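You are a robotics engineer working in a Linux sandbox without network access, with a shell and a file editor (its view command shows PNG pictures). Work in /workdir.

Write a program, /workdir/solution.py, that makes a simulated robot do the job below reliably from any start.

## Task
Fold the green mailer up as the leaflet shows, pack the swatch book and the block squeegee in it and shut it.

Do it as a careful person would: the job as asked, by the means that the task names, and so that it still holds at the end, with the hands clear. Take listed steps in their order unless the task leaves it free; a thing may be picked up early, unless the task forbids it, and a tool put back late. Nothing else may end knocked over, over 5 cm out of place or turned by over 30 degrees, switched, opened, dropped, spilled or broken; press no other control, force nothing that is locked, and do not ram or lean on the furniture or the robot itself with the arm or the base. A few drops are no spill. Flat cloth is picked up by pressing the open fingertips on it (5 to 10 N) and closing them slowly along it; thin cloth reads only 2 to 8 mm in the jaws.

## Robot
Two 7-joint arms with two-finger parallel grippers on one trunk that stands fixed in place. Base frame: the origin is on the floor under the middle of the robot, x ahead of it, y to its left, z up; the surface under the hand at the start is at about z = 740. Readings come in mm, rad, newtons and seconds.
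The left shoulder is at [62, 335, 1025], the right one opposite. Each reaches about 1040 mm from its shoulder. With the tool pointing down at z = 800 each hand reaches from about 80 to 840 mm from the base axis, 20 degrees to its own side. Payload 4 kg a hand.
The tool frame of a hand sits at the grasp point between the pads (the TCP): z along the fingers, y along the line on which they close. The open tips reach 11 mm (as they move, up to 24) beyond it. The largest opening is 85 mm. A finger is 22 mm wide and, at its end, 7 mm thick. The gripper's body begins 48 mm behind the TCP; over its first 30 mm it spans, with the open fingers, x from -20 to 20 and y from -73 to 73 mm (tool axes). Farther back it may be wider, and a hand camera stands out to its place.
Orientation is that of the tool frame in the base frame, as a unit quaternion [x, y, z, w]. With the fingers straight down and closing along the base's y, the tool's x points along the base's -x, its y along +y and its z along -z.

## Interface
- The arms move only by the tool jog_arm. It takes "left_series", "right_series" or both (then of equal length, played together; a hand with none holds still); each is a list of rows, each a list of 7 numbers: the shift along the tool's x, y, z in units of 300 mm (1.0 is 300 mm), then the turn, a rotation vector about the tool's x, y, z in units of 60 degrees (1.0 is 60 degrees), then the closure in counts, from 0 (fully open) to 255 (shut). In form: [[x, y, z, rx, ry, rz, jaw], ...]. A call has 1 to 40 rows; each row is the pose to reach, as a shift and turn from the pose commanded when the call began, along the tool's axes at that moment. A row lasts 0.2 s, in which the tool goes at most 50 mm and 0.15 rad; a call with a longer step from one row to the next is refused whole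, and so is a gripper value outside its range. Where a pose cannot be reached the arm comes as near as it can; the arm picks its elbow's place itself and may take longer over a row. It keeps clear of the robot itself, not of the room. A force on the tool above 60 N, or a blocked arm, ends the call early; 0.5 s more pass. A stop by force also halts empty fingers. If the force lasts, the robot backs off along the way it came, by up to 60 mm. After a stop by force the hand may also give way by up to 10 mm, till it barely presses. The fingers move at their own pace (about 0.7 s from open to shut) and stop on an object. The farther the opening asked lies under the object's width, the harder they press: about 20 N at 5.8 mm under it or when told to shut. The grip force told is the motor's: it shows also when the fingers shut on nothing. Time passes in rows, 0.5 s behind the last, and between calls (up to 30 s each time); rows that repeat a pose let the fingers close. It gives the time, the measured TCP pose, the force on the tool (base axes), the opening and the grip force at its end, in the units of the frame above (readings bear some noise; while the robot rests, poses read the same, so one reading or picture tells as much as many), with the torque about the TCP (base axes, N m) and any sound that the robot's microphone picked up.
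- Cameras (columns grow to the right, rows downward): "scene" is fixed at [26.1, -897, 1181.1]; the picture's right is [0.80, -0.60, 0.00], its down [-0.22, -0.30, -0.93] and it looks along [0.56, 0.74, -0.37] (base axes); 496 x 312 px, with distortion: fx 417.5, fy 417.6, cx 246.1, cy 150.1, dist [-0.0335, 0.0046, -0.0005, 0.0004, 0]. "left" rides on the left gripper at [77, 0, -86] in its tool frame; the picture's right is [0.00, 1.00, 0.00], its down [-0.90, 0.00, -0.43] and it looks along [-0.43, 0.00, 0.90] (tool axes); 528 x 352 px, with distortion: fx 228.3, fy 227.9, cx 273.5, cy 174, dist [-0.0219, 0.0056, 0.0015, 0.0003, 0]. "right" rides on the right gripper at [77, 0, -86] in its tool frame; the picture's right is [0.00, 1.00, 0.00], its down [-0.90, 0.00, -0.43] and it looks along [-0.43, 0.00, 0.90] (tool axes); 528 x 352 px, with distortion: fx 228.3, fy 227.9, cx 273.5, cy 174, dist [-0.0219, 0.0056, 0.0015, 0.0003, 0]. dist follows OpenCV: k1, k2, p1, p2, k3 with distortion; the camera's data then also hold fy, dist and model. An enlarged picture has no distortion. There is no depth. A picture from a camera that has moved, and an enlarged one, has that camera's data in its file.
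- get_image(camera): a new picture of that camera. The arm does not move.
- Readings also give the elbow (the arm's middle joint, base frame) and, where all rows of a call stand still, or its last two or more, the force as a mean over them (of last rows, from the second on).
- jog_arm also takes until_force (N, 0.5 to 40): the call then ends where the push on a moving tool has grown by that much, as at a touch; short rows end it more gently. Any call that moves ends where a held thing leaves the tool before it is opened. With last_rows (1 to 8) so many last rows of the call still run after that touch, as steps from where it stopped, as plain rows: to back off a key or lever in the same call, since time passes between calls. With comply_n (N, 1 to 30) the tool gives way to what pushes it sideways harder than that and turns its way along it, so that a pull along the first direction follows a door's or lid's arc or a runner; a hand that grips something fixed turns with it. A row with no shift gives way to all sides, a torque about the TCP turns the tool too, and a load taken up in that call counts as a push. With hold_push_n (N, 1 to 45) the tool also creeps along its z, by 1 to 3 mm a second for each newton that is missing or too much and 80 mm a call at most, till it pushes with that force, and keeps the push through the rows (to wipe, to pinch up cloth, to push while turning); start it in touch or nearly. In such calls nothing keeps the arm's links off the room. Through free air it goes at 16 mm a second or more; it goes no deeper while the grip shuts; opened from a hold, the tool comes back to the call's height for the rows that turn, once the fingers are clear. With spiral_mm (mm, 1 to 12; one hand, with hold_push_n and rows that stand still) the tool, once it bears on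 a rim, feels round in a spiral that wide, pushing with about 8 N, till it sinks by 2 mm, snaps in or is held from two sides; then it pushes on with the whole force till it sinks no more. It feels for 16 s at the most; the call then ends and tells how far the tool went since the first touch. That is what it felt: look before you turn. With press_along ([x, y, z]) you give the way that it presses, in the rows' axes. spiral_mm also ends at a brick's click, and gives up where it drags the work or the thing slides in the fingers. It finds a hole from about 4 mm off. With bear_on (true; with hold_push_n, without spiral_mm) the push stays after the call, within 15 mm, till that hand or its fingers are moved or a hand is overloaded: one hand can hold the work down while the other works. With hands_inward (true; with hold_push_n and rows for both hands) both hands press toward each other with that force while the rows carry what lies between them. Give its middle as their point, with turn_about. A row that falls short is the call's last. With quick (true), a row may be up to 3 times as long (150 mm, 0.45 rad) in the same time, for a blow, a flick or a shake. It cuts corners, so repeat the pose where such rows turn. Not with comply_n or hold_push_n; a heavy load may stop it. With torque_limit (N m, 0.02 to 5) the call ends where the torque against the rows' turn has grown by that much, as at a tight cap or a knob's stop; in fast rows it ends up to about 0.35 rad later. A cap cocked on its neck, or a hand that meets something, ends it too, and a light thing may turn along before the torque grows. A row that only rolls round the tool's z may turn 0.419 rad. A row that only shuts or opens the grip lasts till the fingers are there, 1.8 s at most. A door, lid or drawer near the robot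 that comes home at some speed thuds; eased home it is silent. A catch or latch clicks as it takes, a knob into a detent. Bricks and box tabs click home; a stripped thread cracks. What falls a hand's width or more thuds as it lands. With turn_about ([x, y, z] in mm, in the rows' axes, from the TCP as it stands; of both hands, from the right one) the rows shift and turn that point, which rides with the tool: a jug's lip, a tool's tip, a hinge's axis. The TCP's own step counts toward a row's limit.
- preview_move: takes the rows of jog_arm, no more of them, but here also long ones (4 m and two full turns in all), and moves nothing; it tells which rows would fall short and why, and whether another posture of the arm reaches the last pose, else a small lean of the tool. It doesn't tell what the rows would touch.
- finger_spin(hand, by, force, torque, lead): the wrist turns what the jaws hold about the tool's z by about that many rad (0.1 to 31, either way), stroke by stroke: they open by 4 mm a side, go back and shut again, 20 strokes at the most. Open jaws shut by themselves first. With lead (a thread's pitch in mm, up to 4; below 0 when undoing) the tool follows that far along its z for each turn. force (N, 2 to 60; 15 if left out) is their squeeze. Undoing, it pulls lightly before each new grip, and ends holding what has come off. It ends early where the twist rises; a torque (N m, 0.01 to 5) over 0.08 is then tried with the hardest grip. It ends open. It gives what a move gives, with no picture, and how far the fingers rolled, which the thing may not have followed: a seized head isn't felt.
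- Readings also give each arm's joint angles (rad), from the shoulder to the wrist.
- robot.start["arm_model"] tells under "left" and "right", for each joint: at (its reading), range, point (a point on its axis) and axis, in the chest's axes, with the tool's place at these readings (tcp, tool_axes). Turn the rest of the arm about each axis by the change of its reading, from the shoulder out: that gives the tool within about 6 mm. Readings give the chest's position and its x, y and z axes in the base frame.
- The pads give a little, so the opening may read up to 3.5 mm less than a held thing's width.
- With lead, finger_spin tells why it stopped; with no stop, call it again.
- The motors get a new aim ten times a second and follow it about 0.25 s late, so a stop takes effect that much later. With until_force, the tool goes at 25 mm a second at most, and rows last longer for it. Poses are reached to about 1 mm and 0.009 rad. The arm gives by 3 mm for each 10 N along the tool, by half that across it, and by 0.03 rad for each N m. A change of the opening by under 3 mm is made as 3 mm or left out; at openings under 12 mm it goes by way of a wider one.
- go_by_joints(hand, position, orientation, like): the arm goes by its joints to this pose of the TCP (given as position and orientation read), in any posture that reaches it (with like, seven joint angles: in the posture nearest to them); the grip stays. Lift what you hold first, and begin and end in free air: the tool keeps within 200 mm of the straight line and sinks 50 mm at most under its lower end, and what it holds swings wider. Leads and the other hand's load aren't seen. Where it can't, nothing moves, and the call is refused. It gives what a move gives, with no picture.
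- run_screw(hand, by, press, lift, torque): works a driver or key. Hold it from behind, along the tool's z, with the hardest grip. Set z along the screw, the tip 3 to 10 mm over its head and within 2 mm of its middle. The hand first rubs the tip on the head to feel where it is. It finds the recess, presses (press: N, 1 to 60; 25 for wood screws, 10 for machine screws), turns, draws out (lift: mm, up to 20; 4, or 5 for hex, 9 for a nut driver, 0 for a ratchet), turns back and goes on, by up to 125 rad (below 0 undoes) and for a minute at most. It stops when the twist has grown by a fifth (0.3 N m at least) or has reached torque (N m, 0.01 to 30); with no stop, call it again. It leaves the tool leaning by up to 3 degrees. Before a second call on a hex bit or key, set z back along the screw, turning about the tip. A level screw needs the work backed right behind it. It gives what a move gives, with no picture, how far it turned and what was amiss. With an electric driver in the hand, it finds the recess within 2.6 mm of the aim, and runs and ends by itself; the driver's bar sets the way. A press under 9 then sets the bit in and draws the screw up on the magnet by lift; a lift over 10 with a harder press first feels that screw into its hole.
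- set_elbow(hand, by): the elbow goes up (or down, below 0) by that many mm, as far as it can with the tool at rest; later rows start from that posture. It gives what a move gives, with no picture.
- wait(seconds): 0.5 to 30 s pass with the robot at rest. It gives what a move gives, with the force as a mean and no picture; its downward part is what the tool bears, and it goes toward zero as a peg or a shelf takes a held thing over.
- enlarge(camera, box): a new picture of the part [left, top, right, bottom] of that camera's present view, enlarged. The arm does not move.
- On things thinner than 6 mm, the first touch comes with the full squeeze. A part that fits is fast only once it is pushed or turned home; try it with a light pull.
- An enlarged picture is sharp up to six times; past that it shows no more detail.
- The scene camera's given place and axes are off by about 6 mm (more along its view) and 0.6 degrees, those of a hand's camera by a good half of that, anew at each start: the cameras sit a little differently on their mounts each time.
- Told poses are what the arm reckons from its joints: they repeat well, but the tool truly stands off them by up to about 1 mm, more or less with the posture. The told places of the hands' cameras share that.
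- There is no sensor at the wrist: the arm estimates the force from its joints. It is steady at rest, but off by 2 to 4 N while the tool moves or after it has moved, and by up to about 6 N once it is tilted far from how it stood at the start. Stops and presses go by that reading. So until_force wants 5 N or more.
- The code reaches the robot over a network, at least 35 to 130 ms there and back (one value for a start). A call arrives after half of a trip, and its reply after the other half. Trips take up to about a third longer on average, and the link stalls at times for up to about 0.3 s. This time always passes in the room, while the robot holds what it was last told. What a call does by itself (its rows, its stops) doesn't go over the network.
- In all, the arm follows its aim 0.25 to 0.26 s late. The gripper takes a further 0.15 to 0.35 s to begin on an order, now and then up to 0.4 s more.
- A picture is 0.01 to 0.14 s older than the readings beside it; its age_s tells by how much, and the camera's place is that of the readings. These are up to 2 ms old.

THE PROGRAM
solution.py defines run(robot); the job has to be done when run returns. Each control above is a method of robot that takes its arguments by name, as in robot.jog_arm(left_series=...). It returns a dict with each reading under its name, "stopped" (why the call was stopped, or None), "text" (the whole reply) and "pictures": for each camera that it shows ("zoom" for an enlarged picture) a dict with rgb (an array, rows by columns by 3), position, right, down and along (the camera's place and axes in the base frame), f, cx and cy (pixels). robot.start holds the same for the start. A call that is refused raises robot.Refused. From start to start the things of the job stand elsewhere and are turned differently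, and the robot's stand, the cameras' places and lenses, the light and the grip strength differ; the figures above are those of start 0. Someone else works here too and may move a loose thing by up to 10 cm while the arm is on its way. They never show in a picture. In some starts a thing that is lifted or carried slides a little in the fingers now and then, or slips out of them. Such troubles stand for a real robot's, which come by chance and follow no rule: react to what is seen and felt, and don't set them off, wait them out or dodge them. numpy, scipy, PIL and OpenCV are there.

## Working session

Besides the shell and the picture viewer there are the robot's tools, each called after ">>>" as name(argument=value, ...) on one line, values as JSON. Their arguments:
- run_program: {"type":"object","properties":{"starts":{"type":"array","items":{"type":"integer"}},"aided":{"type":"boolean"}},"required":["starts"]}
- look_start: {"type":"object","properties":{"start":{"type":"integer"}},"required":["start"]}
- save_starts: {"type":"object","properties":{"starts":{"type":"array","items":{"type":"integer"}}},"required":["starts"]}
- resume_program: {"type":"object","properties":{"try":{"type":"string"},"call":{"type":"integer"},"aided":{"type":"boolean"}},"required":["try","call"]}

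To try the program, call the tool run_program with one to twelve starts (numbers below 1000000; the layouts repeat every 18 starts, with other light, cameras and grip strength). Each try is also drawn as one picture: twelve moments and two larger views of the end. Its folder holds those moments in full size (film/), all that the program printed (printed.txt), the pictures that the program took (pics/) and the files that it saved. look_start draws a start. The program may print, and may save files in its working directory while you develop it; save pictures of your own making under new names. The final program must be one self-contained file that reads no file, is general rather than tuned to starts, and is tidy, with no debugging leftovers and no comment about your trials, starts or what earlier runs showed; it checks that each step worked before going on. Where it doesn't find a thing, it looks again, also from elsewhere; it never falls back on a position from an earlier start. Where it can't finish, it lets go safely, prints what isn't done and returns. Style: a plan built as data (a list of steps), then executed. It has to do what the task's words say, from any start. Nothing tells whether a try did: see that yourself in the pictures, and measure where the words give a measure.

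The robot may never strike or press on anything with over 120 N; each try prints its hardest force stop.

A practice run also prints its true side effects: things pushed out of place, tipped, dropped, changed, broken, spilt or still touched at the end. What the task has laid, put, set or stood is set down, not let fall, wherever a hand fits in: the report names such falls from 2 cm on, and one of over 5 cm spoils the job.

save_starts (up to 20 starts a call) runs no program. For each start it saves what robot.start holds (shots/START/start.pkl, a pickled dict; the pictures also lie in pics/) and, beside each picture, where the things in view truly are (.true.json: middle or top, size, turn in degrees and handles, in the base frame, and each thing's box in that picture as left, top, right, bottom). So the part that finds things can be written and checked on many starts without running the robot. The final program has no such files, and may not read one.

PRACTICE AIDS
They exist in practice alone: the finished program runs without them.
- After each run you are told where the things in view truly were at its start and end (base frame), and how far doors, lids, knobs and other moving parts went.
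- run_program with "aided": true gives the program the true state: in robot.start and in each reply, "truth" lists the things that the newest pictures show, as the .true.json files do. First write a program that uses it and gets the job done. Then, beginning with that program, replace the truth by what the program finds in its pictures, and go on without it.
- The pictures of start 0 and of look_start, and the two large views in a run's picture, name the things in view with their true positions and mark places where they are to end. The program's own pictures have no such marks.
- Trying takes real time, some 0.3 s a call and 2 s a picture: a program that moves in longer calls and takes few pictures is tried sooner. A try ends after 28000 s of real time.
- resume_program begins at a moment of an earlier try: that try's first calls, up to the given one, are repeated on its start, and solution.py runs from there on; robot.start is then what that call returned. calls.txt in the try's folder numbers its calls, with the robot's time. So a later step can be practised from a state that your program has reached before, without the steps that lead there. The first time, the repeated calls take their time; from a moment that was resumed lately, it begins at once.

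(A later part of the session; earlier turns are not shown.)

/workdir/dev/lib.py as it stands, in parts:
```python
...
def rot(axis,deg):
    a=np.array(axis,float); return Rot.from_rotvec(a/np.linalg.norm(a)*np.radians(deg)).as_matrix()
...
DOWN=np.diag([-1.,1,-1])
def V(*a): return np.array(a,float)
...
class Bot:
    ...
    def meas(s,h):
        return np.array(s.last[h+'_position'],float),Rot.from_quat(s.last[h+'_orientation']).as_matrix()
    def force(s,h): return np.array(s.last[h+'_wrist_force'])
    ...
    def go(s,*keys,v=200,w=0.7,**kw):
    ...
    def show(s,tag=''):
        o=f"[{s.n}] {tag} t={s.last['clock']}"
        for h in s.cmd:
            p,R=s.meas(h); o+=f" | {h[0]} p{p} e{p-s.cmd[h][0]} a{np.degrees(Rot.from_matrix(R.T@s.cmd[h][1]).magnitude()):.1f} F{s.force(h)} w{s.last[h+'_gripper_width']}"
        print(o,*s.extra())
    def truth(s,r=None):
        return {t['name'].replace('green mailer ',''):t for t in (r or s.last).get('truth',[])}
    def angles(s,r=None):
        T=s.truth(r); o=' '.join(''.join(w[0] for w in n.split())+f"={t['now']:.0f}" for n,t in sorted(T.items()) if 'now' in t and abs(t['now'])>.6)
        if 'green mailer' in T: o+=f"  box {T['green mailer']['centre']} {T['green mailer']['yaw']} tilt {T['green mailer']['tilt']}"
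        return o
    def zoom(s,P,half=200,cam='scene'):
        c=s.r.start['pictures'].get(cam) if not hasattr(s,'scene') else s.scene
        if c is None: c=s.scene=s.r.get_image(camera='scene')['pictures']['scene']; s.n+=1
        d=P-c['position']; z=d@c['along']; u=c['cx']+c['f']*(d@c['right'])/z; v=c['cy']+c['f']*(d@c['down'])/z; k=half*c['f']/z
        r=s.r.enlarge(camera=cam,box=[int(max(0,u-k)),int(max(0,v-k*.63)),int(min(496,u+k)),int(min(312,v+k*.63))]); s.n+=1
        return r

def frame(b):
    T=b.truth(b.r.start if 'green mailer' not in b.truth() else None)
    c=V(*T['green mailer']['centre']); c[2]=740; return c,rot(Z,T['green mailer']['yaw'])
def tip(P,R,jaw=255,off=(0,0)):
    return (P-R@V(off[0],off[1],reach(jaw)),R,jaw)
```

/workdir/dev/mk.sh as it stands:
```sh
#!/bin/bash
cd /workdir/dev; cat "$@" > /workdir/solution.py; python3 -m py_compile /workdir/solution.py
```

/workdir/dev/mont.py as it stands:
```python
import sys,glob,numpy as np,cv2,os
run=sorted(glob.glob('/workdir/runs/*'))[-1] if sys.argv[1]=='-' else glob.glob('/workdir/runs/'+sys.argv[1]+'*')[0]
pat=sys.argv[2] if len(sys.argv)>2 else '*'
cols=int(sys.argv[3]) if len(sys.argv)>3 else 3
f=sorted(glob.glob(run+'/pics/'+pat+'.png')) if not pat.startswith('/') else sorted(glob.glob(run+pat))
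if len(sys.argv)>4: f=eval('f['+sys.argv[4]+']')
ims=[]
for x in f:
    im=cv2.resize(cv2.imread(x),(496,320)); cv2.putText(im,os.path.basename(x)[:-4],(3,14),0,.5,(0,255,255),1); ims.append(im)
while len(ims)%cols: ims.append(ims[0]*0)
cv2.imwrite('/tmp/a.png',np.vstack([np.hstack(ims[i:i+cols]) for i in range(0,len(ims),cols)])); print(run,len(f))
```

>>> run_program(starts=[11])

```text
start 11: the program ran to its end; ended at 95 s after 69 calls; force stops 0; side effects: none; picture: runs/005_start11/film.png
truly, at the start (base frame, mm): green mailer middle [447.0, 11.0, 741.0], turned -95.0 degrees; swatch book middle [493.0, 353.0, 749.0], turned 81.0 degrees; green mailer inside top [451.0, 11.0, 743.0], turned -95.0 degrees; block squeegee middle [669.0, -388.0, 748.0], turned 161.0 degrees; green mailer left inner wall middle [465.0, 201.0, 741.0], turned to 0.0 degrees (shut 90.0, open 0.0); green mailer left wall top middle [462.0, 168.0, 741.0], turned to 0.0 degrees (shut 90.0, open 0.0); green mailer left outer wall middle [458.0, 134.0, 741.0], turned to -0.0 degrees (shut 90.0, open 0.0); green mailer left back ear middle [543.0, 117.0, 741.0], turned to 0.0 degrees (shut 90.0, open 0.0); green mailer left front ear middle [372.0, 133.0, 741.0], turned to -0.0 degrees (shut 90.0, open 0.0); green mailer right back ear middle [521.0, -112.0, 741.0], turned to 0.0 degrees (shut 90.0, open 0.0); green mailer right inner wall middle [428.0, -179.0, 741.0], turned to 0.0 degrees (shut 90.0, open 0.0); green mailer left lid wing middle [629.0, 98.0, 741.0], turned to 0.0 degrees (shut 90.0, open 0.0); green mailer right wall top middle [432.0, -146.0, 741.0], turned to 0.0 degrees (shut 90.0, open 0.0); green mailer right outer wall middle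 [435.0, -113.0, 741.0], turned to -0.0 degrees (shut 90.0, open 0.0); green mailer right lid wing middle [609.0, -110.0, 741.0], turned to 0.0 degrees (shut 90.0, open 0.0); green mailer back wall middle [533.0, 3.0, 741.0], turned to -0.0 degrees (shut 90.0, open 0.0)
truly, at the end (base frame, mm): green mailer middle [447.0, 11.0, 741.0], turned -95.0 degrees; swatch book middle [493.0, 353.0, 749.0], turned 81.0 degrees; green mailer inside top [451.0, 11.0, 743.0], turned -95.0 degrees; block squeegee middle [669.0, -388.0, 748.0], turned 161.0 degrees; green mailer right inner wall middle [428.0, -179.0, 741.0], turned to 0.0 degrees (shut 90.0, open 0.0); green mailer right wall top middle [432.0, -146.0, 741.0], turned to 0.0 degrees (shut 90.0, open 0.0); green mailer left inner wall middle [465.0, 201.0, 741.0], turned to 0.0 degrees (shut 90.0, open 0.0); green mailer right outer wall middle [435.0, -113.0, 741.0], turned to -0.0 degrees (shut 90.0, open 0.0); green mailer left wall top middle [462.0, 168.0, 741.0], turned to 0.0 degrees (shut 90.0, open 0.0); green mailer right back ear middle [521.0, -112.0, 741.0], turned to 0.0 degrees (shut 90.0, open 0.0); green mailer left outer wall middle [458.0, 134.0, 741.0], turned to -0.0 degrees (shut 90.0, open 0.0); green mailer left front ear middle [372.0, 133.0, 741.0], turned to -0.0 degrees (shut 90.0, open 0.0); green mailer right front ear middle [350.0, -95.0, 741.0], turned to -0.0 degrees (shut 90.0, open 0.0); green mailer right lid wing middle [609.0, -110.0, 741.0], turned to 0.0 degrees (shut 90.0, open 0.0); green mailer left back ear middle [543.0, 117.0, 741.0], turned to 0.0 degrees (shut 90.0, open 0.0); green mailer back wall middle [533.0, 3.0, 741.0], turned to -0.0 degrees (shut 90.0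, open 0.0)
truly, parts that move: green mailer left inner wall turns from 90 (shut) to 0 (open) degrees: 0 at the start, 0 to 0 on the way, 0 at the end; green mailer left wall top turns from 90 (shut) to 0 (open) degrees: 0 at the start, 0 to 0 on the way, 0 at the end; green mailer left outer wall turns from 90 (shut) to 0 (open) degrees: -0 at the start, -0 to -0 on the way, -0 at the end; green mailer left back ear turns from 90 (shut) to 0 (open) degrees: 0 at the start, 0 to 0 on the way, 0 at the end; green mailer left front ear turns from 90 (shut) to 0 (open) degrees: -0 at the start, -0 to -0 on the way, -0 at the end; green mailer right back ear turns from 90 (shut) to 0 (open) degrees: 0 at the start, 0 to 0 on the way, 0 at the end; green mailer right inner wall turns from 90 (shut) to 0 (open) degrees: 0 at the start, 0 to 0 on the way, 0 at the end; green mailer left lid wing turns from 90 (shut) to 0 (open) degrees: 0 at the start, 0 to 0 on the way, 0 at the end
[1] pic t=2.5 | l p[419.6 329.9 899.8] e[-0.4 -0.1 -0.2] a0.1 F[-0.8 -0.6  1.4] w85.2 | r p[ 509.4 -188.8 1051.6] e[ 0.  -0.2  0. ] a0.0 F[ 1.6 -0.4 -0.3] w85.2
[0.405, 0.908, 0.045, -0.1]
[4] pic t=5.8 | l p[419.7 329.9 899.9] e[-0.3 -0.1 -0.1] a0.1 F[-0.8 -0.6  1.4] w42.0 | r p[ 509.4 -188.8 1051.6] e[ 0.  -0.2  0. ] a0.0 F[ 1.4 -0.3 -0.3] w85.2
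[0.405, 0.908, 0.045, -0.1]
[7] pic t=8.9 | l p[419.7 329.9 899.9] e[-0.3 -0.1 -0.1] a0.1 F[-0.8 -0.5  1.3] w0.0 | r p[ 509.4 -188.8 1051.6] e[ 0.  -0.2  0. ] a0.0 F[ 1.4 -0.2 -0.3] w85.2
[0.405, 0.908, 0.045, -0.1]
[10] pic t=12.5 | l p[419.9 330.4 900.5] e[-0.1  0.4  0.5] a0.3 F[ 0.9 -0.4  0.1] w0.0 | r p[ 509.4 -188.8 1051.6] e[ 0.  -0.2  0. ] a0.0 F[ 0.1 -1.   0.2] w85.2
[-0.354, 0.929, 0.104, -0.038]
255 X 0 model 24.2 true 23.9 [-3.2 -0.4 11.7] [-0.0, -0.0, 1.0] 0.0
255 X 5 model 24.7 true 24.1 [-2.3  0.7  9.6] [0.003, 0.088, 0.996] 0.0
255 X 15 model 25.2 true 24.1 [-1.2 -0.7  8.3] [-0.0, 0.261, 0.965] 0.0
255 X 30 model 24.5 true 22.9 [-1.  -1.4  8.7] [0.002, 0.501, 0.865] 0.0
255 X 45 model 22.1 true 20.0 [ 0.5 -1.4  7.2] [0.0, 0.711, 0.703] 0.0
255 X -15 model 25.2 true 24.3 [-2.4 -1.   9.2] [0.002, -0.263, 0.965] 0.0
255 X -30 model 24.5 true 22.7 [-1.2  0.   7.7] [-0.001, -0.505, 0.863] 0.0
255 Y 5 model 25.1 true 24.8 [-2.8 -1.5 11.7] [-0.083, -0.001, 0.997] 0.0
255 Y 15 model 26.2 true 25.8 [-4.2 -0.7 11.7] [-0.259, -0.002, 0.966] 0.0
255 Y 30 model 26.5 true 26.1 [-2.5 -1.9 11.7] [-0.502, -0.003, 0.865] 0.0
255 Y 45 model 24.9 true 24.8 [-0.2 -1.3 11.2] [-0.71, -0.007, 0.704] 0.0
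255 Y 60 model 21.6 true 21.3 [-0.5 -2.5  9.4] [-0.872, -0.002, 0.489] 0.0
255 Y -15 model 26.2 true 25.9 [-2.6 -0.5 10.2] [0.258, -0.004, 0.966] 0.0
255 Y -30 model 26.5 true 25.8 [-0.2  1.6 10.7] [0.506, -0.006, 0.862] 0.0
0 X 0 model 11.0 true 10.7 [-3.2 -1.1 12.4] [-0.0, -0.0, 1.0] 85.6
0 X 15 model 23.5 true 20.9 [1.8 0.6 5.9] [-0.001, 0.246, 0.969] 86.0
0 X 30 model 34.3 true 30.8 [3.8 1.1 3.1] [-0.002, 0.49, 0.872] 86.0
0 Y 15 model 13.5 true 13.2 [-2.8 -2.  13.1] [-0.255, 0.0, 0.967] 85.6
0 Y 30 model 15.0 true 14.9 [-3.1 -2.4 12.4] [-0.501, -0.001, 0.865] 85.6
```

```bash
cd /workdir/dev; python3 mont.py - '*zoom' 3
```

```text
/workdir/runs/005_start11 8
```

View /tmp/a.png

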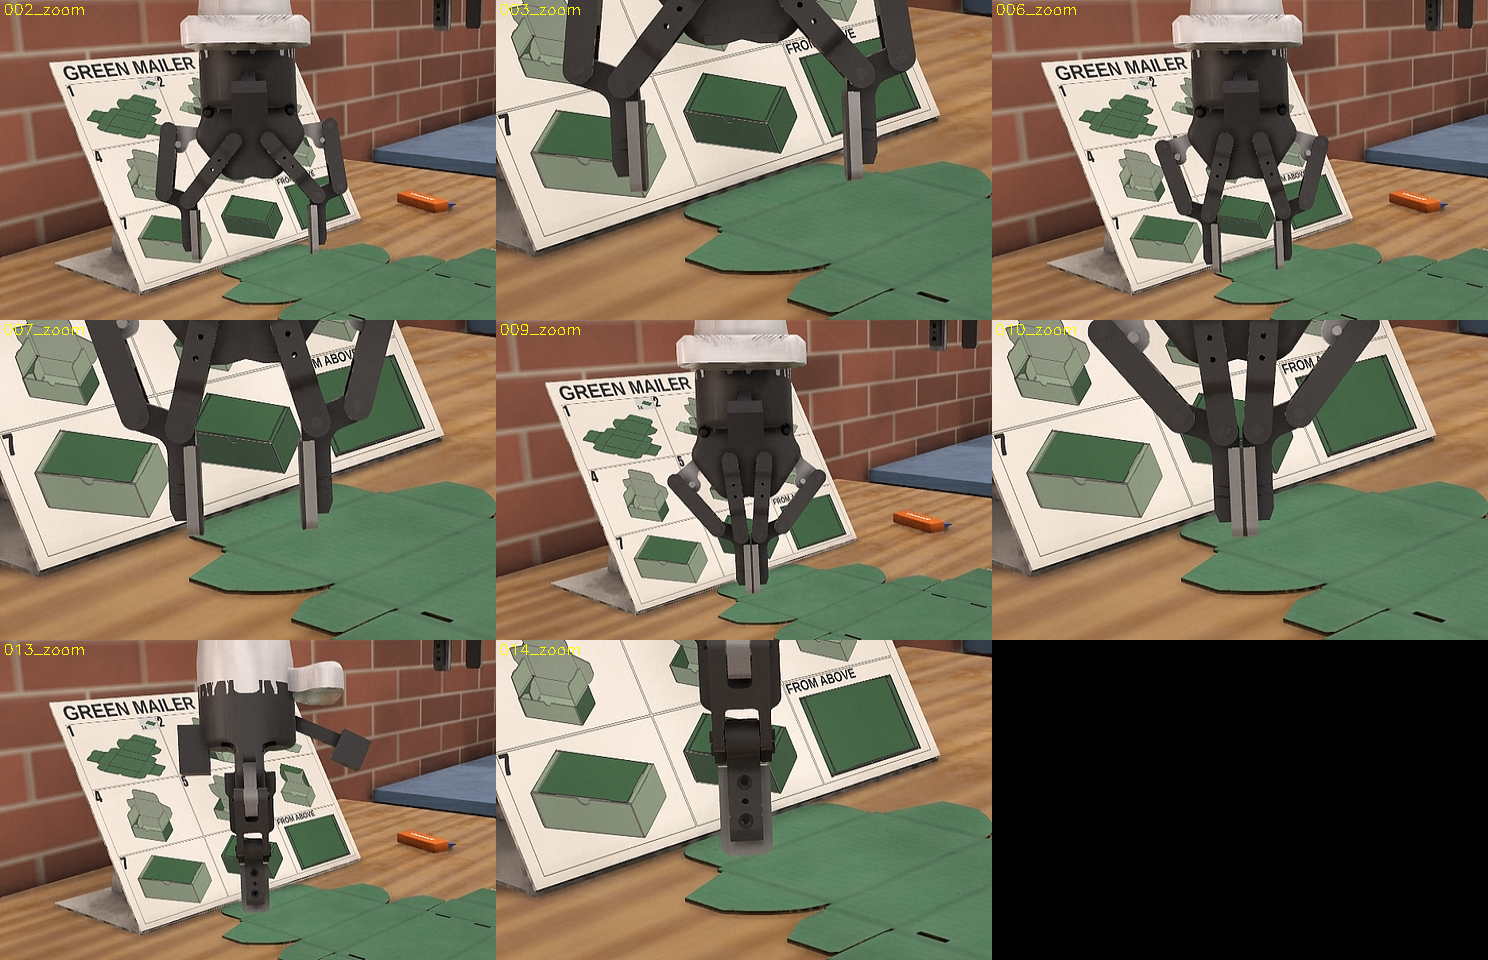

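```bash
cd /workdir/dev; cat > e2.py <<'E'
def run(robot):
    b=Bot(robot); c,M=frame(b); M=rot(Z,-95.2)
    W=lambda u,v,z: c+M@V(u,v,z)
    Y0=M@rot(Z,90)
    RL=Y0@rot(X,-35)@DOWN; RR=Y0@DOWN
    def snap(tag):
        r=b.zoom(W(0,0,30),220); print(b.n,tag,b.force('left'),b.force('right'),b.angles(r))
    L=lambda u,v,z: tip(W(u,v,z),RL,255,(0,4.5))
    Rr=lambda u,v,z,R=RR: tip(W(u,v,z),R,255,(-11,0))
    b.go({'left':L(-70,30,60),'right':Rr(45,-125,60)})
    b.go({'left':L(-70,30,10),'right':Rr(45,-125,10)})
    b.go({'left':L(-70,30,-3),'right':Rr(45,-125,-.3)},{'n':2}); b.show('down')
    b.go({'right':Rr(45,-113.5,-.3)},{'n':2},v=30); b.show('edge')
    def arc(a,r=57,R=RR): return Rr(45,-56.5-r*np.cos(np.radians(a)),r*np.sin(np.radians(a)),R)
    b.go(*[{'right':arc(a)} for a in range(2,12,2)],{'n':2}); snap('10')
    b.go(*[{'right':arc(a)} for a in range(12,32,3)],{'n':2}); snap('30')
    b.go(*[{'right':arc(a)} for a in range(33,47,3)],{'n':2}); snap('45')
    b.go({'right':arc(45,80)},{'n':2}); snap('free')
    robot.wait(seconds=10); snap('10s')
    RT=Y0@rot(Y,-30)@DOWN
    for top in (70,90,110,130):
        b.go({'right':arc(10,100,RT)}); b.go({'right':arc(10,45,RT)})
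        RTa=lambda a: Y0@rot(Y,min(0,-30+max(0,a-90)))@DOWN
        b.go(*[{'right':arc(a,45,RT)} for a in range(15,top+1,5)],{'n':2}); snap(f'to {top}')
        b.go(*[{'right':arc(a,45,RT)} for a in range(top,20,-10)],{'n':2}); snap(f'back')
    robot.wait(seconds=20); snap('20s')
E
./mk.sh lib.py e2.py
```

```text
(no output)
```

>>> run_program(starts=[11], aided=true)

```text
start 11: the program ran to its end; ended at 82 s after 40 calls; force stops 0; side effects: mailer is still touched; picture: runs/006_start11/film.png
truly, at the start (base frame, mm): green mailer middle [447.0, 11.0, 741.0], turned -95.0 degrees; swatch book middle [493.0, 353.0, 749.0], turned 81.0 degrees; green mailer inside top [451.0, 11.0, 743.0], turned -95.0 degrees; block squeegee middle [669.0, -388.0, 748.0], turned 161.0 degrees; green mailer left inner wall middle [465.0, 201.0, 741.0], turned to 0.0 degrees (shut 90.0, open 0.0); green mailer left wall top middle [462.0, 168.0, 741.0], turned to 0.0 degrees (shut 90.0, open 0.0); green mailer left outer wall middle [458.0, 134.0, 741.0], turned to -0.0 degrees (shut 90.0, open 0.0); green mailer left back ear middle [543.0, 117.0, 741.0], turned to 0.0 degrees (shut 90.0, open 0.0); green mailer left front ear middle [372.0, 133.0, 741.0], turned to -0.0 degrees (shut 90.0, open 0.0); green mailer right back ear middle [521.0, -112.0, 741.0], turned to 0.0 degrees (shut 90.0, open 0.0); green mailer right inner wall middle [428.0, -179.0, 741.0], turned to 0.0 degrees (shut 90.0, open 0.0); green mailer left lid wing middle [629.0, 98.0, 741.0], turned to 0.0 degrees (shut 90.0, open 0.0); green mailer right wall top middle [432.0, -146.0, 741.0], turned to 0.0 degrees (shut 90.0, open 0.0); green mailer right outer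 wall middle [435.0, -113.0, 741.0], turned to -0.0 degrees (shut 90.0, open 0.0); green mailer right lid wing middle [609.0, -110.0, 741.0], turned to 0.0 degrees (shut 90.0, open 0.0); green mailer back wall middle [533.0, 3.0, 741.0], turned to -0.0 degrees (shut 90.0, open 0.0)
truly, at the end (base frame, mm): green mailer middle [450.0, 10.0, 741.0], turned -94.0 degrees; swatch book middle [493.0, 353.0, 749.0], turned 81.0 degrees; green mailer inside top [454.0, 10.0, 743.0], turned -94.0 degrees; block squeegee middle [669.0, -388.0, 748.0], turned 161.0 degrees; green mailer left outer wall middle [459.0, 133.0, 741.0], turned to 0.0 degrees (shut 90.0, open 0.0); green mailer front wall middle [363.0, 16.0, 742.0], turned to -0.0 degrees (shut 90.0, open 0.0); green mailer left back ear middle [543.0, 118.0, 742.0], turned to 0.0 degrees (shut 90.0, open 0.0); green mailer left wall top middle [461.0, 167.0, 742.0], turned to -0.0 degrees (shut 90.0, open 0.0); green mailer right front ear middle [356.0, -98.0, 742.0], turned to 0.0 degrees (shut 90.0, open 0.0); green mailer back wall middle [537.0, 3.0, 741.0], turned to 0.0 degrees (shut 90.0, open 0.0); green mailer left inner wall middle [464.0, 200.0, 742.0], turned to -0.0 degrees (shut 90.0, open 0.0); green mailer left front ear middle [373.0, 131.0, 742.0], turned to 0.0 degrees (shut 90.0, open 0.0); green mailer left lid wing middle [630.0, 101.0, 742.0], turned to 0.0 degrees (shut 90.0, open 0.0); green mailer right outer wall middle [440.0, -114.0, 742.0], turned to -0.0 degrees (shut 90.0, open 0.0); green mailer lid middle [622.0, -3.0, 742.0], turned to -0.0 degrees (shut 90.0, open 0.0); green mailer right wall top middle [438.0, -148.0, 742.0], turned to -0.0 degrees (shut 90.0, open 0.0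)
truly, parts that move: green mailer left inner wall turns from 90 (shut) to 0 (open) degrees: 0 at the start, 0 to 0 on the way, -0 at the end; green mailer left wall top turns from 90 (shut) to 0 (open) degrees: 0 at the start, 0 to 0 on the way, -0 at the end; green mailer left outer wall turns from 90 (shut) to 0 (open) degrees: -0 at the start, -0 to -0 on the way, 0 at the end; green mailer left back ear turns from 90 (shut) to 0 (open) degrees: 0 at the start, 0 to 0 on the way, 0 at the end; green mailer left front ear turns from 90 (shut) to 0 (open) degrees: -0 at the start, -0 to -0 on the way, 0 at the end; green mailer right back ear turns from 90 (shut) to 0 (open) degrees: 0 at the start, 0 to 0 on the way, -0 at the end; green mailer right inner wall turns from 90 (shut) to 0 (open) degrees: 0 at the start, 0 to 0 on the way, 0 at the end; green mailer left lid wing turns from 90 (shut) to 0 (open) degrees: 0 at the start, 0 to 0 on the way, 0 at the end
[3] down t=4.6 | l p[484.   87.9 764.1] e[-0.1 -0.3  4.7] a0.4 F[-1.6  1.3 10. ] w0.0 | r p[307.  -21.3 763.9] e[-0.5  0.2 -0. ] a0.2 F[-0.9 -0.3 -0.4] w0.0
[4] edge t=6.0 | l p[485.   87.8 764. ] e[ 0.9 -0.4  4.6] a0.3 F[-0.7  0.8  9.3] w0.0 | r p[316.4 -22.8 764.3] e[-2.5 -0.3  0.4] a0.3 F[-3.3  0.   1. ] w0.0
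6 10 [-0.2  0.4  9.2] [-1.5 -0.5 -0.7] fw=1  box [449.0, 10.0, 741.0] -94.0 tilt 0
8 30 [-0.1  0.3  9.1] [-0.6  0.1 -1.3] fw=1  box [449.0, 10.0, 741.0] -94.0 tilt 0
10 45 [-0.1  0.4  9.1] [-0.6 -1.  -0.7] fw=1  box [449.0, 10.0, 741.0] -94.0 tilt 0
12 free [0.  0.4 9.2] [0.  0.3 0.5] fw=1  box [449.0, 10.0, 741.0] -94.0 tilt 0
13 10s [0.  0.4 9.2] [0.  0.3 0.5] fw=1  box [449.0, 10.0, 741.0] -94.0 tilt 0
17 to 70 [0.1 0.1 8.9] [-1.1  0.6 -1.7]   box [449.0, 10.0, 741.0] -94.0 tilt 0
19 back [0.2 0.1 8.9] [ 0.3  0.  -0.5]   box [449.0, 10.0, 741.0] -94.0 tilt 0
23 to 90 [0.3 0.  8.7] [-1.5 -0.4 -1.6]   box [449.0, 10.0, 741.0] -94.0 tilt 0
25 back [ 0.1 -0.1  8.8] [-0.4 -1.6  0.1]   box [449.0, 10.0, 741.0] -94.0 tilt 0
29 to 110 [ 0.3 -0.2  8.9] [-0.8 -0.1 -0.8]   box [450.0, 10.0, 741.0] -94.0 tilt 0
31 back [ 0.3 -0.3  8.9] [-1.   0.6 -1.2]   box [450.0, 10.0, 741.0] -94.0 tilt 0
35 to 130 [ 0.3 -0.4  9. ] [-1.5  0.7 -1.1]   box [450.0, 10.0, 741.0] -94.0 tilt 0
37 back [ 0.3 -0.4  8.9] [-0.5 -0.7 -0.6]   box [450.0, 10.0, 741.0] -94.0 tilt 0
38 20s [ 0.3 -0.4  8.9] [-0.5 -0.7 -0.6]   box [450.0, 10.0, 741.0] -94.0 tilt 0
```

```bash
cd /workdir/dev; python3 mont.py - '*zoom' 3 0:12:2
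```

```text
/workdir/runs/006_start11 6
```

View /tmp/a.png

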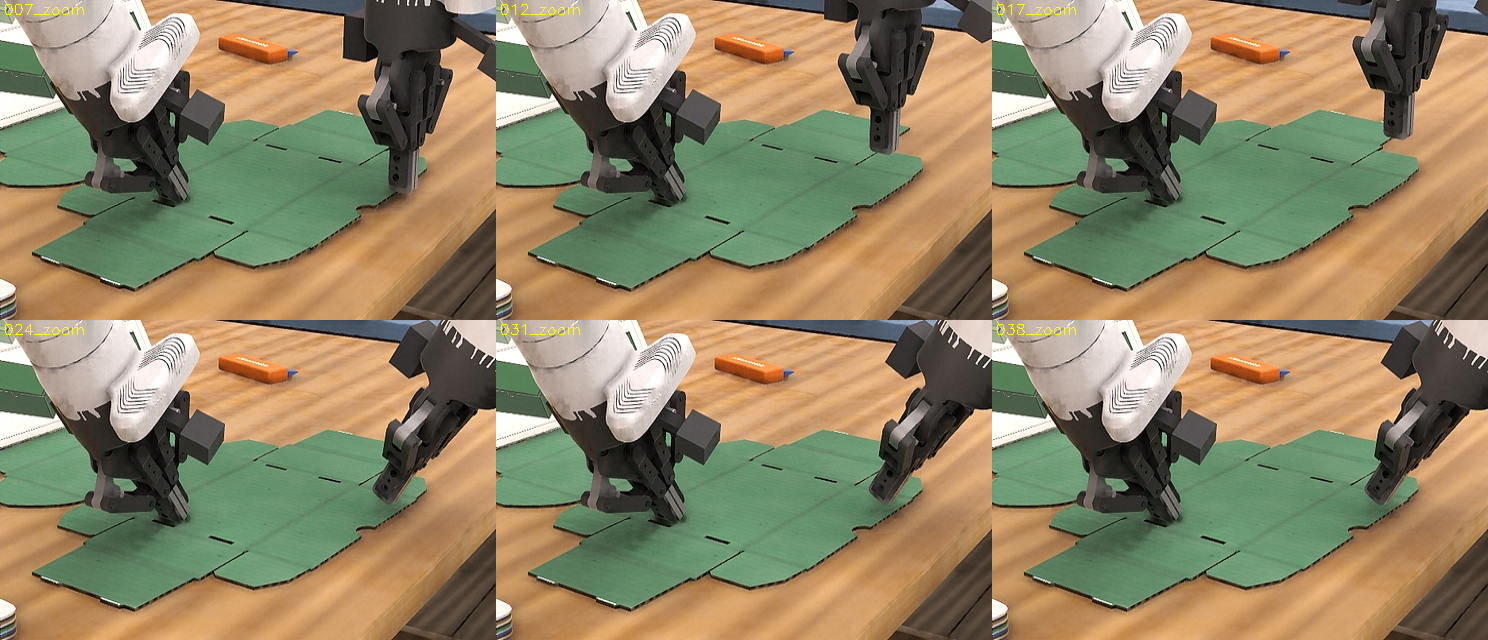

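```bash
cd /workdir/dev; cat > e2.py <<'E'
def run(robot):
    b=Bot(robot); c,M=frame(b); M=rot(Z,4.2)
    W=lambda u,v,z: c+M@V(u,v,z)
    RL=M@rot(X,-40)@rot(Z,90)@DOWN; RR=M@DOWN
    print(RL[:,2],RL[:,0])
    def snap(tag):
        r=b.zoom(W(20,-70,20),130); print(b.n,tag,b.force('left'),b.force('right'),M.T@(b.meas('right')[0]-b.cmd['right'][0]),b.angles(r))
    L=lambda u,v,z: tip(W(u,v,z),RL,0,(-11,0))
    Rr=lambda u,v,z,R=RR: tip(W(u,v,z),R,255,(0,5))
    b.go({'left':L(25,-10,60),'right':Rr(25,-125,60)})
    b.go({'left':L(25,-10,10),'right':Rr(25,-125,10)})
    b.go({'left':L(25,-10,-7),'right':Rr(25,-125,-1)},{'n':2}); b.show('down')
    b.go({'right':Rr(25,-112.5,-1)},{'n':2},v=30); snap('edge')
    def arc(a,r=56,R=RR): return Rr(25,-56.5-r*np.cos(np.radians(a)),r*np.sin(np.radians(a)),R)
    for a in (1,3,6,10,15,20,30,40):
        b.go({'right':arc(a)},{'n':2},v=20); snap(str(a))
    b.go({'right':arc(40,80)},{'n':2}); snap('free')
    robot.wait(seconds=10); snap('10s')
E
./mk.sh lib.py e2.py
```

```text
(no output)
```

>>> run_program(starts=[17], aided=true)

```text
start 17: the program ran to its end; ended at 30 s after 25 calls; force stops 0; side effects: mailer is still touched; picture: runs/007_start17/film.png
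truly, at the start (base frame, mm): green mailer middle [489.0, -51.0, 741.0], turned 4.0 degrees; swatch book middle [388.0, 311.0, 749.0], turned -108.0 degrees; green mailer inside top [488.0, -47.0, 743.0], turned 4.0 degrees; block squeegee middle [587.0, -277.0, 748.0], turned -56.0 degrees; green mailer front wall middle [495.0, -137.0, 741.0], turned to 0.0 degrees (shut 90.0, open 0.0); green mailer right front ear middle [609.0, -128.0, 741.0], turned to -0.0 degrees (shut 90.0, open 0.0); green mailer left front ear middle [380.0, -144.0, 741.0], turned to -0.0 degrees (shut 90.0, open 0.0); green mailer tuck flap middle [470.0, 203.0, 741.0], turned to -0.0 degrees (shut 90.0, open 0.0); green mailer lid middle [476.0, 121.0, 741.0], turned to -0.0 degrees (shut 90.0, open 0.0); green mailer left lid wing middle [372.0, 115.0, 741.0], turned to 0.0 degrees (shut 90.0, open 0.0); green mailer right outer wall middle [612.0, -42.0, 741.0], turned to -0.0 degrees (shut 90.0, open 0.0); green mailer left outer wall middle [365.0, -60.0, 741.0], turned to -0.0 degrees (shut 90.0, open 0.0); green mailer back wall middle [482.0, 36.0, 741.0], turned to -0.0 degrees (shut 90.0, open 0.0); green mailer left back ear middle [368.0, 27.0, 741.0], turned to 0.0 degrees (shut 90.0, open 0.0); green mailer right lid wing middle [580.0, 130.0, 741.0], turned to 0.0 degrees (shut 90.0, open 0.0); green mailer right wall top middle [646.0, -39.0, 741.0], turned to 0.0 degrees (shut 90.0, open 0.0)
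truly, at the end (base frame, mm): green mailer middle [489.0, -51.0, 741.0], turned 4.0 degrees; swatch book middle [388.0, 311.0, 749.0], turned -108.0 degrees; green mailer inside top [489.0, -47.0, 743.0], turned 4.0 degrees; block squeegee middle [587.0, -277.0, 748.0], turned -56.0 degrees; green mailer front wall middle [495.0, -137.0, 741.0], turned to 0.0 degrees (shut 90.0, open 0.0); green mailer right outer wall middle [612.0, -42.0, 741.0], turned to 0.0 degrees (shut 90.0, open 0.0); green mailer back wall middle [483.0, 36.0, 741.0], turned to 0.0 degrees (shut 90.0, open 0.0); green mailer right front ear middle [610.0, -128.0, 742.0], turned to 0.0 degrees (shut 90.0, open 0.0); green mailer right back ear middle [597.0, 43.0, 742.0], turned to 0.0 degrees (shut 90.0, open 0.0); green mailer right wall top middle [646.0, -40.0, 742.0], turned to -0.0 degrees (shut 90.0, open 0.0); green mailer left outer wall middle [365.0, -60.0, 742.0], turned to 0.1 degrees (shut 90.0, open 0.0); green mailer left front ear middle [380.0, -145.0, 742.0], turned to 0.0 degrees (shut 90.0, open 0.0); green mailer right inner wall middle [679.0, -37.0, 742.0], turned to -0.0 degrees (shut 90.0, open 0.0); green mailer left back ear middle [368.0, 26.0, 742.0], turned to 0.0 degrees (shut 90.0, open 0.0); green mailer left wall top middle [331.0, -62.0, 742.0], turned to -0.0 degrees (shut 90.0, open 0.0); green mailer lid middle [476.0, 121.0, 742.0], turned to -0.0 degrees (shut 90.0, open 0.0)
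truly, parts that move: green mailer front wall turns from 90 (shut) to 0 (open) degrees: 0 at the start, 0 to 11.8 on the way, 0 at the end; green mailer right front ear turns from 90 (shut) to 0 (open) degrees: -0 at the start, -0 to -0 on the way, 0 at the end; green mailer left front ear turns from 90 (shut) to 0 (open) degrees: -0 at the start, -0 to -0 on the way, 0 at the end; green mailer tuck flap turns from 90 (shut) to 0 (open) degrees: -0 at the start, -0 to -0 on the way, -0 at the end; green mailer lid turns from 90 (shut) to 0 (open) degrees: -0 at the start, -0 to -0 on the way, -0 at the end; green mailer left lid wing turns from 90 (shut) to 0 (open) degrees: 0 at the start, 0 to 0 on the way, 0 at the end; green mailer right outer wall turns from 90 (shut) to 0 (open) degrees: -0 at the start, -0 to -0 on the way, 0 at the end; green mailer left outer wall turns from 90 (shut) to 0 (open) degrees: -0 at the start, -0 to 0.1 on the way, 0.1 at the end
[ 0.  -0.6 -0.8] [ 0.1 -0.8  0.6]
[3] down t=5.4 | l p[515.1 -60.7 757.9] e[ 0.3 -0.2  9.4] a0.2 F[-2.4  5.8 19.9] w85.6 | r p[ 523.2 -179.1  763.9] e[-0.3 -0.3  0.7] a0.1 F[-0.7 -0.5  0.2] w0.0
5 edge [-2.4  5.8 19.8] [-0.9 -7.9  4.4] [ 0.1 -5.1  0.8]   box [489.0, -51.0, 741.0] 4.0 tilt 0
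7 1 [-2.4  5.8 19.9] [ 0.  -7.7  1. ] [ 0.1 -4.9 -0.9]   box [489.0, -51.0, 741.0] 4.0 tilt 0
9 3 [-2.4  5.8 19.8] [ 0.5 -6.7  0.8] [ 0.2 -4.9 -0.5] fw=2  box [489.0, -51.0, 741.0] 4.0 tilt 0
11 6 [-2.5  5.9 19.8] [ 0.3 -6.9 -1.2] [ 0.2 -5.  -1.5] fw=4  box [489.0, -51.0, 741.0] 4.0 tilt 0
13 10 [-2.4  5.9 19.9] [ 0.4 -6.1 -2.5] [ 0.3 -5.  -1.5] fw=8  box [489.0, -51.0, 741.0] 4.0 tilt 0
15 15 [-2.4  5.9 19.9] [ 1.2 -7.  -2.5] [ 0.2 -5.6 -1.9] fw=12  box [489.0, -51.0, 741.0] 4.0 tilt 0
17 20 [-2.2  5.8 19.8] [-0.4 -0.3 -1.6] [-0.3 -0.2  0. ]   box [489.0, -51.0, 741.0] 4.0 tilt 0
19 30 [-2.2  5.7 19.7] [ 0.3 -0.8 -0.8] [-0.1 -0.4  0.5]   box [489.0, -51.0, 741.0] 4.0 tilt 0
21 40 [-2.1  5.6 19.7] [-0.6 -0.4  0. ] [0.2 0.2 0.6]   box [489.0, -51.0, 741.0] 4.0 tilt 0
23 free [-1.2  4.6 19.4] [-1.  -0.2 -0.5] [-0.6 -0.4  0.4]   box [489.0, -51.0, 741.0] 4.0 tilt 0
24 10s [-1.2  4.6 19.4] [-1.  -0.2 -0.5] [-0.6 -0.4  0.4]   box [489.0, -51.0, 741.0] 4.0 tilt 0
```

```bash
cd /workdir/dev; python3 mont.py - '*zoom' 3 0:12:2
```

```text
/workdir/runs/007_start17 6
```

View /tmp/a.png

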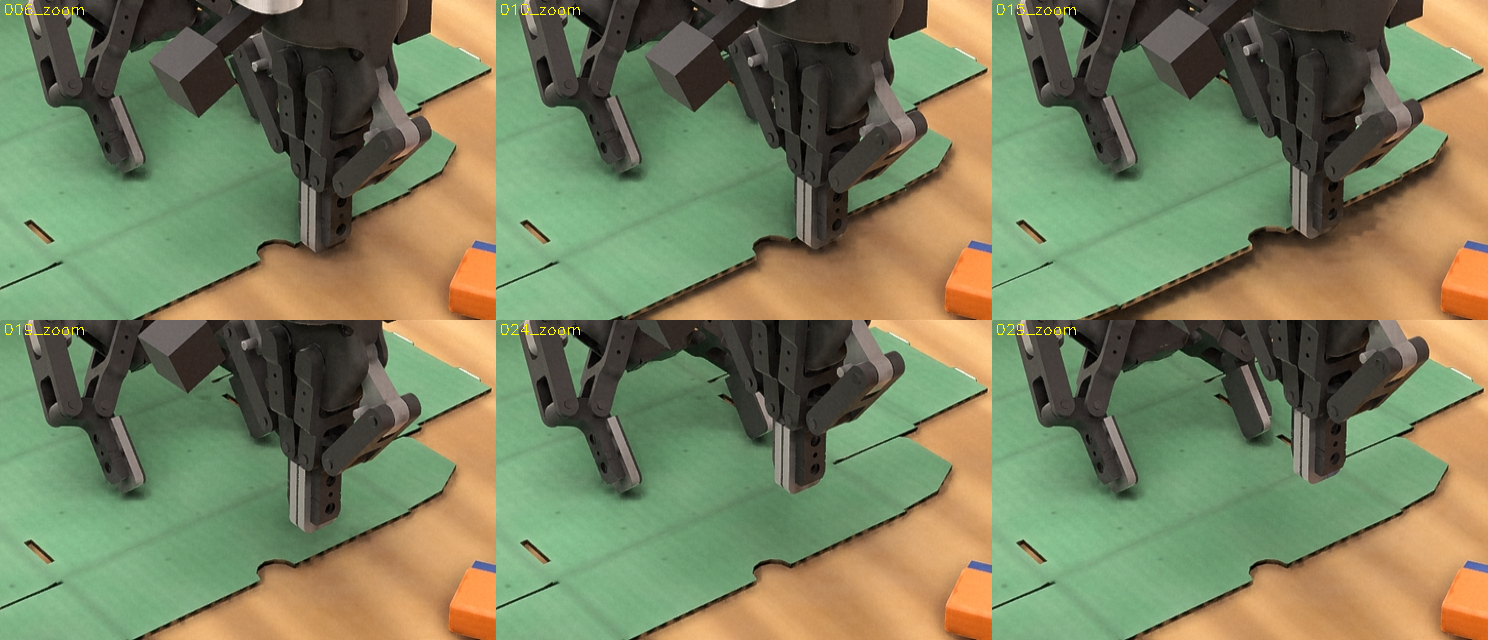

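```bash
cd /workdir/dev; cat > e2.py <<'E'
def run(robot):
    b=Bot(robot); c,M=frame(b); M=rot(Z,4.2)
    W=lambda u,v,z: c+M@V(u,v,z)
    RL=M@rot(X,-45)@rot(Z,90)@DOWN; RR=M@DOWN
    def snap(tag):
        r=b.zoom(W(20,-70,20),130); print(b.n,tag,b.force('right'),M.T@(b.meas('right')[0]-b.cmd['right'][0]),b.angles(r))
        return b.truth(r).get('front wall',{}).get('now',0)
    L=lambda u,v,z: tip(W(u,v,z),RL,0,(-11,0))
    Rr=lambda u,v,z,R=RR: tip(W(u,v,z),R,255,(0,5.5))
    b.go({'left':L(25,5,60),'right':Rr(25,-125,60)})
    b.go({'left':L(25,5,10),'right':Rr(25,-125,10)})
    b.go({'left':L(25,5,-11),'right':Rr(25,-125,-1)},{'n':2}); b.show('down')
    def arc(a,r=56,R=RR): return Rr(25,-56.5-r*np.cos(np.radians(a)),r*np.sin(np.radians(a)),R)
    for r in (52,49):
        b.go({'right':Rr(25,-125,20)},{'right':Rr(25,-125,-1)},{'n':1})
        b.go({'right':Rr(25,-56.5-r,-1)},{'n':2},v=30); snap('edge')
        b.go(*[{'right':arc(a,r)} for a in range(4,25,4)]); snap('24')
        b.go(*[{'right':arc(a,r)} for a in range(28,50,4)]); a=snap('48')
        b.go({'right':arc(48,80)},{'n':2}); a=snap('free')
        if a>8: break
    else: return
    robot.wait(seconds=10); snap('10s')
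    RT=M@rot(X,30)@DOWN
    print(RT[:,2])
    for top in (70,90,110):
        b.go({'right':arc(10,100,RT)}); b.go({'right':arc(10,45,RT)})
        b.go(*[{'right':arc(a,45,RT)} for a in range(15,top+1,5)],{'n':2}); snap(f'to {top}')
        b.go(*[{'right':arc(a,45,RT)} for a in range(top,20,-10)],{'n':2}); snap(f'back')
    robot.wait(seconds=20); snap('20s')
E
./mk.sh lib.py e2.py
```

```text
(no output)
```

>>> run_program(starts=[17], aided=true)

```text
start 17: the program ran to its end; ended at 70 s after 34 calls; force stops 0; side effects: mailer is still touched; picture: runs/008_start17/film.png
truly, at the start (base frame, mm): green mailer middle [489.0, -51.0, 741.0], turned 4.0 degrees; swatch book middle [388.0, 311.0, 749.0], turned -108.0 degrees; green mailer inside top [488.0, -47.0, 743.0], turned 4.0 degrees; block squeegee middle [587.0, -277.0, 748.0], turned -56.0 degrees; green mailer front wall middle [495.0, -137.0, 741.0], turned to 0.0 degrees (shut 90.0, open 0.0); green mailer right front ear middle [609.0, -128.0, 741.0], turned to -0.0 degrees (shut 90.0, open 0.0); green mailer left front ear middle [380.0, -144.0, 741.0], turned to -0.0 degrees (shut 90.0, open 0.0); green mailer tuck flap middle [470.0, 203.0, 741.0], turned to -0.0 degrees (shut 90.0, open 0.0); green mailer lid middle [476.0, 121.0, 741.0], turned to -0.0 degrees (shut 90.0, open 0.0); green mailer left lid wing middle [372.0, 115.0, 741.0], turned to 0.0 degrees (shut 90.0, open 0.0); green mailer right outer wall middle [612.0, -42.0, 741.0], turned to -0.0 degrees (shut 90.0, open 0.0); green mailer left outer wall middle [365.0, -60.0, 741.0], turned to -0.0 degrees (shut 90.0, open 0.0); green mailer back wall middle [482.0, 36.0, 741.0], turned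 to -0.0 degrees (shut 90.0, open 0.0); green mailer left back ear middle [368.0, 27.0, 741.0], turned to 0.0 degrees (shut 90.0, open 0.0); green mailer right lid wing middle [580.0, 130.0, 741.0], turned to 0.0 degrees (shut 90.0, open 0.0); green mailer right wall top middle [646.0, -39.0, 741.0], turned to 0.0 degrees (shut 90.0, open 0.0)
truly, at the end (base frame, mm): green mailer middle [489.0, -47.0, 741.0], turned 5.0 degrees; swatch book middle [388.0, 311.0, 749.0], turned -108.0 degrees; green mailer inside top [489.0, -43.0, 743.0], turned 5.0 degrees; block squeegee middle [587.0, -277.0, 748.0], turned -56.0 degrees; green mailer front wall middle [496.0, -121.0, 765.0], turned to 52.6 degrees (shut 90.0, open 0.0); green mailer back wall middle [482.0, 40.0, 742.0], turned to 0.1 degrees (shut 90.0, open 0.0); green mailer right outer wall middle [613.0, -37.0, 742.0], turned to 0.6 degrees (shut 90.0, open 0.0); green mailer right front ear middle [610.0, -111.0, 765.0], turned to 0.0 degrees (shut 90.0, open 0.0); green mailer right back ear middle [597.0, 48.0, 742.0], turned to 0.4 degrees (shut 90.0, open 0.0); green mailer right wall top middle [647.0, -34.0, 742.0], turned to -0.0 degrees (shut 90.0, open 0.0); green mailer left front ear middle [381.0, -130.0, 765.0], turned to 0.0 degrees (shut 90.0, open 0.0); green mailer left outer wall middle [366.0, -57.0, 742.0], turned to 0.5 degrees (shut 90.0, open 0.0); green mailer left back ear middle [368.0, 29.0, 742.0], turned to 0.1 degrees (shut 90.0, open 0.0); green mailer right inner wall middle [680.0, -31.0, 742.0], turned to -0.0 degrees (shut 90.0, open 0.0); green mailer lid middle [475.0, 125.0, 742.0], turned to -0.1 degrees (shut 90.0, open 0.0); green mailer left wall top middle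 [332.0, -60.0, 742.0], turned to -0.0 degrees (shut 90.0, open 0.0)
truly, parts that move: green mailer front wall turns from 90 (shut) to 0 (open) degrees: 0 at the start, 0 to 103.8 on the way, 52.6 at the end; green mailer right front ear turns from 90 (shut) to 0 (open) degrees: -0 at the start, -0 to -0 on the way, 0 at the end; green mailer left front ear turns from 90 (shut) to 0 (open) degrees: -0 at the start, -0 to -0 on the way, 0 at the end; green mailer tuck flap turns from 90 (shut) to 0 (open) degrees: -0 at the start, -0 to -0 on the way, -0 at the end; green mailer lid turns from 90 (shut) to 0 (open) degrees: -0 at the start, -0.1 to -0 on the way, -0.1 at the end; green mailer left lid wing turns from 90 (shut) to 0 (open) degrees: 0 at the start, 0 to 0 on the way, 0 at the end; green mailer right outer wall turns from 90 (shut) to 0 (open) degrees: -0 at the start, -0 to 0.6 on the way, 0.6 at the end; green mailer left outer wall turns from 90 (shut) to 0 (open) degrees: -0 at the start, -0 to 0.5 on the way, 0.5 at the end
[3] down t=5.2 | l p[514.3 -45.1 757.8] e[ 0.7 -0.9 13.2] a0.5 F[-0.9  6.4 25. ] w85.6 | r p[ 522.9 -179.4  763.8] e[-0.6 -0.1  0.6] a0.3 F[-0.8  0.3  2.8] w0.0
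6 edge [  0.5 -11.7   2.9] [-0.1 -7.7  1. ]   box [489.0, -51.0, 741.0] 4.0 tilt 0
8 24 [  1.3 -10.8   0. ] [-0.1 -8.6 -1.5] fw=19  box [489.0, -51.0, 741.0] 4.0 tilt 0
10 48 [ -2.1 -12.3   5.1] [ 0.1 -9.   1.1] fw=42  box [489.0, -51.0, 741.0] 4.0 tilt 0
12 free [ 0.3 -0.6 -0.4] [-0.5 -0.2  0.3] fw=16  box [489.0, -51.0, 741.0] 4.0 tilt 0
13 10s [ 0.3 -0.6 -0.4] [-0.5 -0.2  0.3] fw=16  box [489.0, -51.0, 741.0] 4.0 tilt 0
[-0.   0.5 -0.9]
17 to 70 [ -2.2 -11.3  12.8] [ 1.5 -5.3  6.9] fw=66  box [489.0, -46.0, 741.0] 5.0 tilt 0
19 back [ -1.7 -14.8   8.1] [ 2.1 -8.1  3.8] fw=32  box [489.0, -46.0, 741.0] 5.0 tilt 0
23 to 90 [-2.6 -3.8 -1. ] [-0.3 -0.4  1. ] fw=87  box [489.0, -46.0, 741.0] 5.0 tilt 0
25 back [-3.2 -0.4 -0.1] [-0.8 -0.   0.2] fw=43  box [489.0, -46.0, 741.0] 5.0 tilt 0
29 to 110 [-1.6 -4.6  1.3] [-0.  -0.6  1.9] fw=104  box [489.0, -46.0, 741.0] 5.0 tilt 0
31 back [-1.4 -0.8  0.6] [-0.9 -0.1  0.4] fw=53  box [489.0, -46.0, 741.0] 5.0 tilt 0
32 20s [-1.4 -0.8  0.6] [-0.9 -0.1  0.4] fw=53  box [489.0, -47.0, 741.0] 5.0 tilt 0
```

```bash
cd /workdir/dev; python3 mont.py - '*zoom' 3 1:12:2
```

```text
/workdir/runs/008_start17 6
```

View /tmp/a.png

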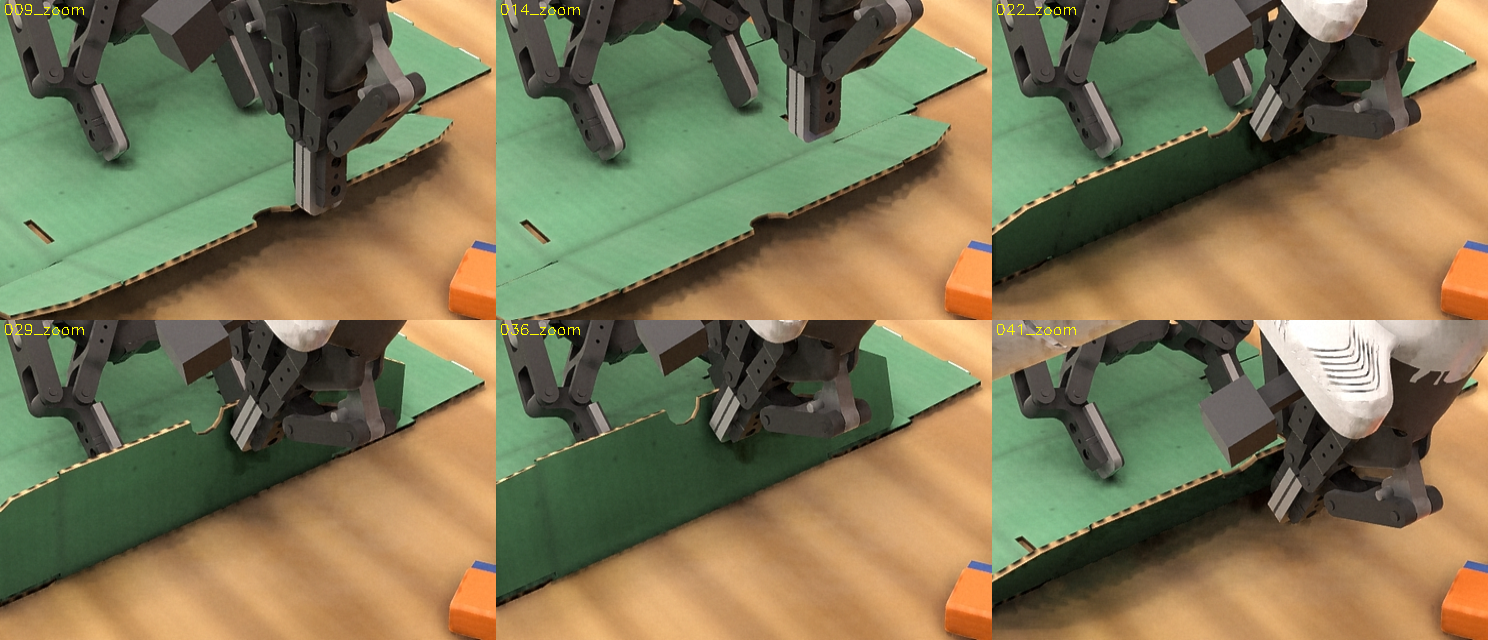

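```bash
cd /workdir/dev; cat > e2.py <<'E'
def run(robot):
    b=Bot(robot); M=rot(Z,4.8); c=V(489,-47,740)
    W=lambda u,v,z: c+M@V(u,v,z)
    RL=M@rot(X,-50)@rot(Z,90)@DOWN; RR=M@DOWN
    def snap(tag):
        r=b.zoom(W(20,-40,20),130); print(b.n,tag,b.force('right'),M.T@(b.meas('right')[0]-b.cmd['right'][0]),b.angles(r))
        return b.truth(r).get('front wall',{}).get('now',0)
    L=lambda u,v,z: tip(W(u,v,z),RL,0,(-11,0))
    Rr=lambda u,v,z,R=RR: tip(W(u,v,z),R,255,(0,5.5))
    def arc(a,r=56,R=RR): return Rr(25,-56.5-r*np.cos(np.radians(a)),r*np.sin(np.radians(a)),R)
    b.go({'left':L(25,0,15)},{'left':L(25,55,15)},{'left':L(25,55,-9)})
    RT=M@rot(X,30)@DOWN
    def arc(a,r=45,R=RT):
        t=np.radians(a); return tip(W(25,-56.5-r*np.cos(t)-2*np.sin(t),1.5+r*np.sin(t)-2*np.cos(t)),R,255,(0,5.5 if a<120 else 5.5-11*min(1,max(0,(a-140)/20))))
    for top in (130,150,160,170,180,190):
        b.go(*[{'right':arc(a)} for a in range(50,top+1,10)],{'n':2}); snap(f'to {top}')
        b.go(*[{'right':arc(a)} for a in range(top,40,-10)],{'n':2}); snap(f'back')
    robot.wait(seconds=30); snap('30s')
E
./mk.sh lib.py e2.py
```

```text
(no output)
```

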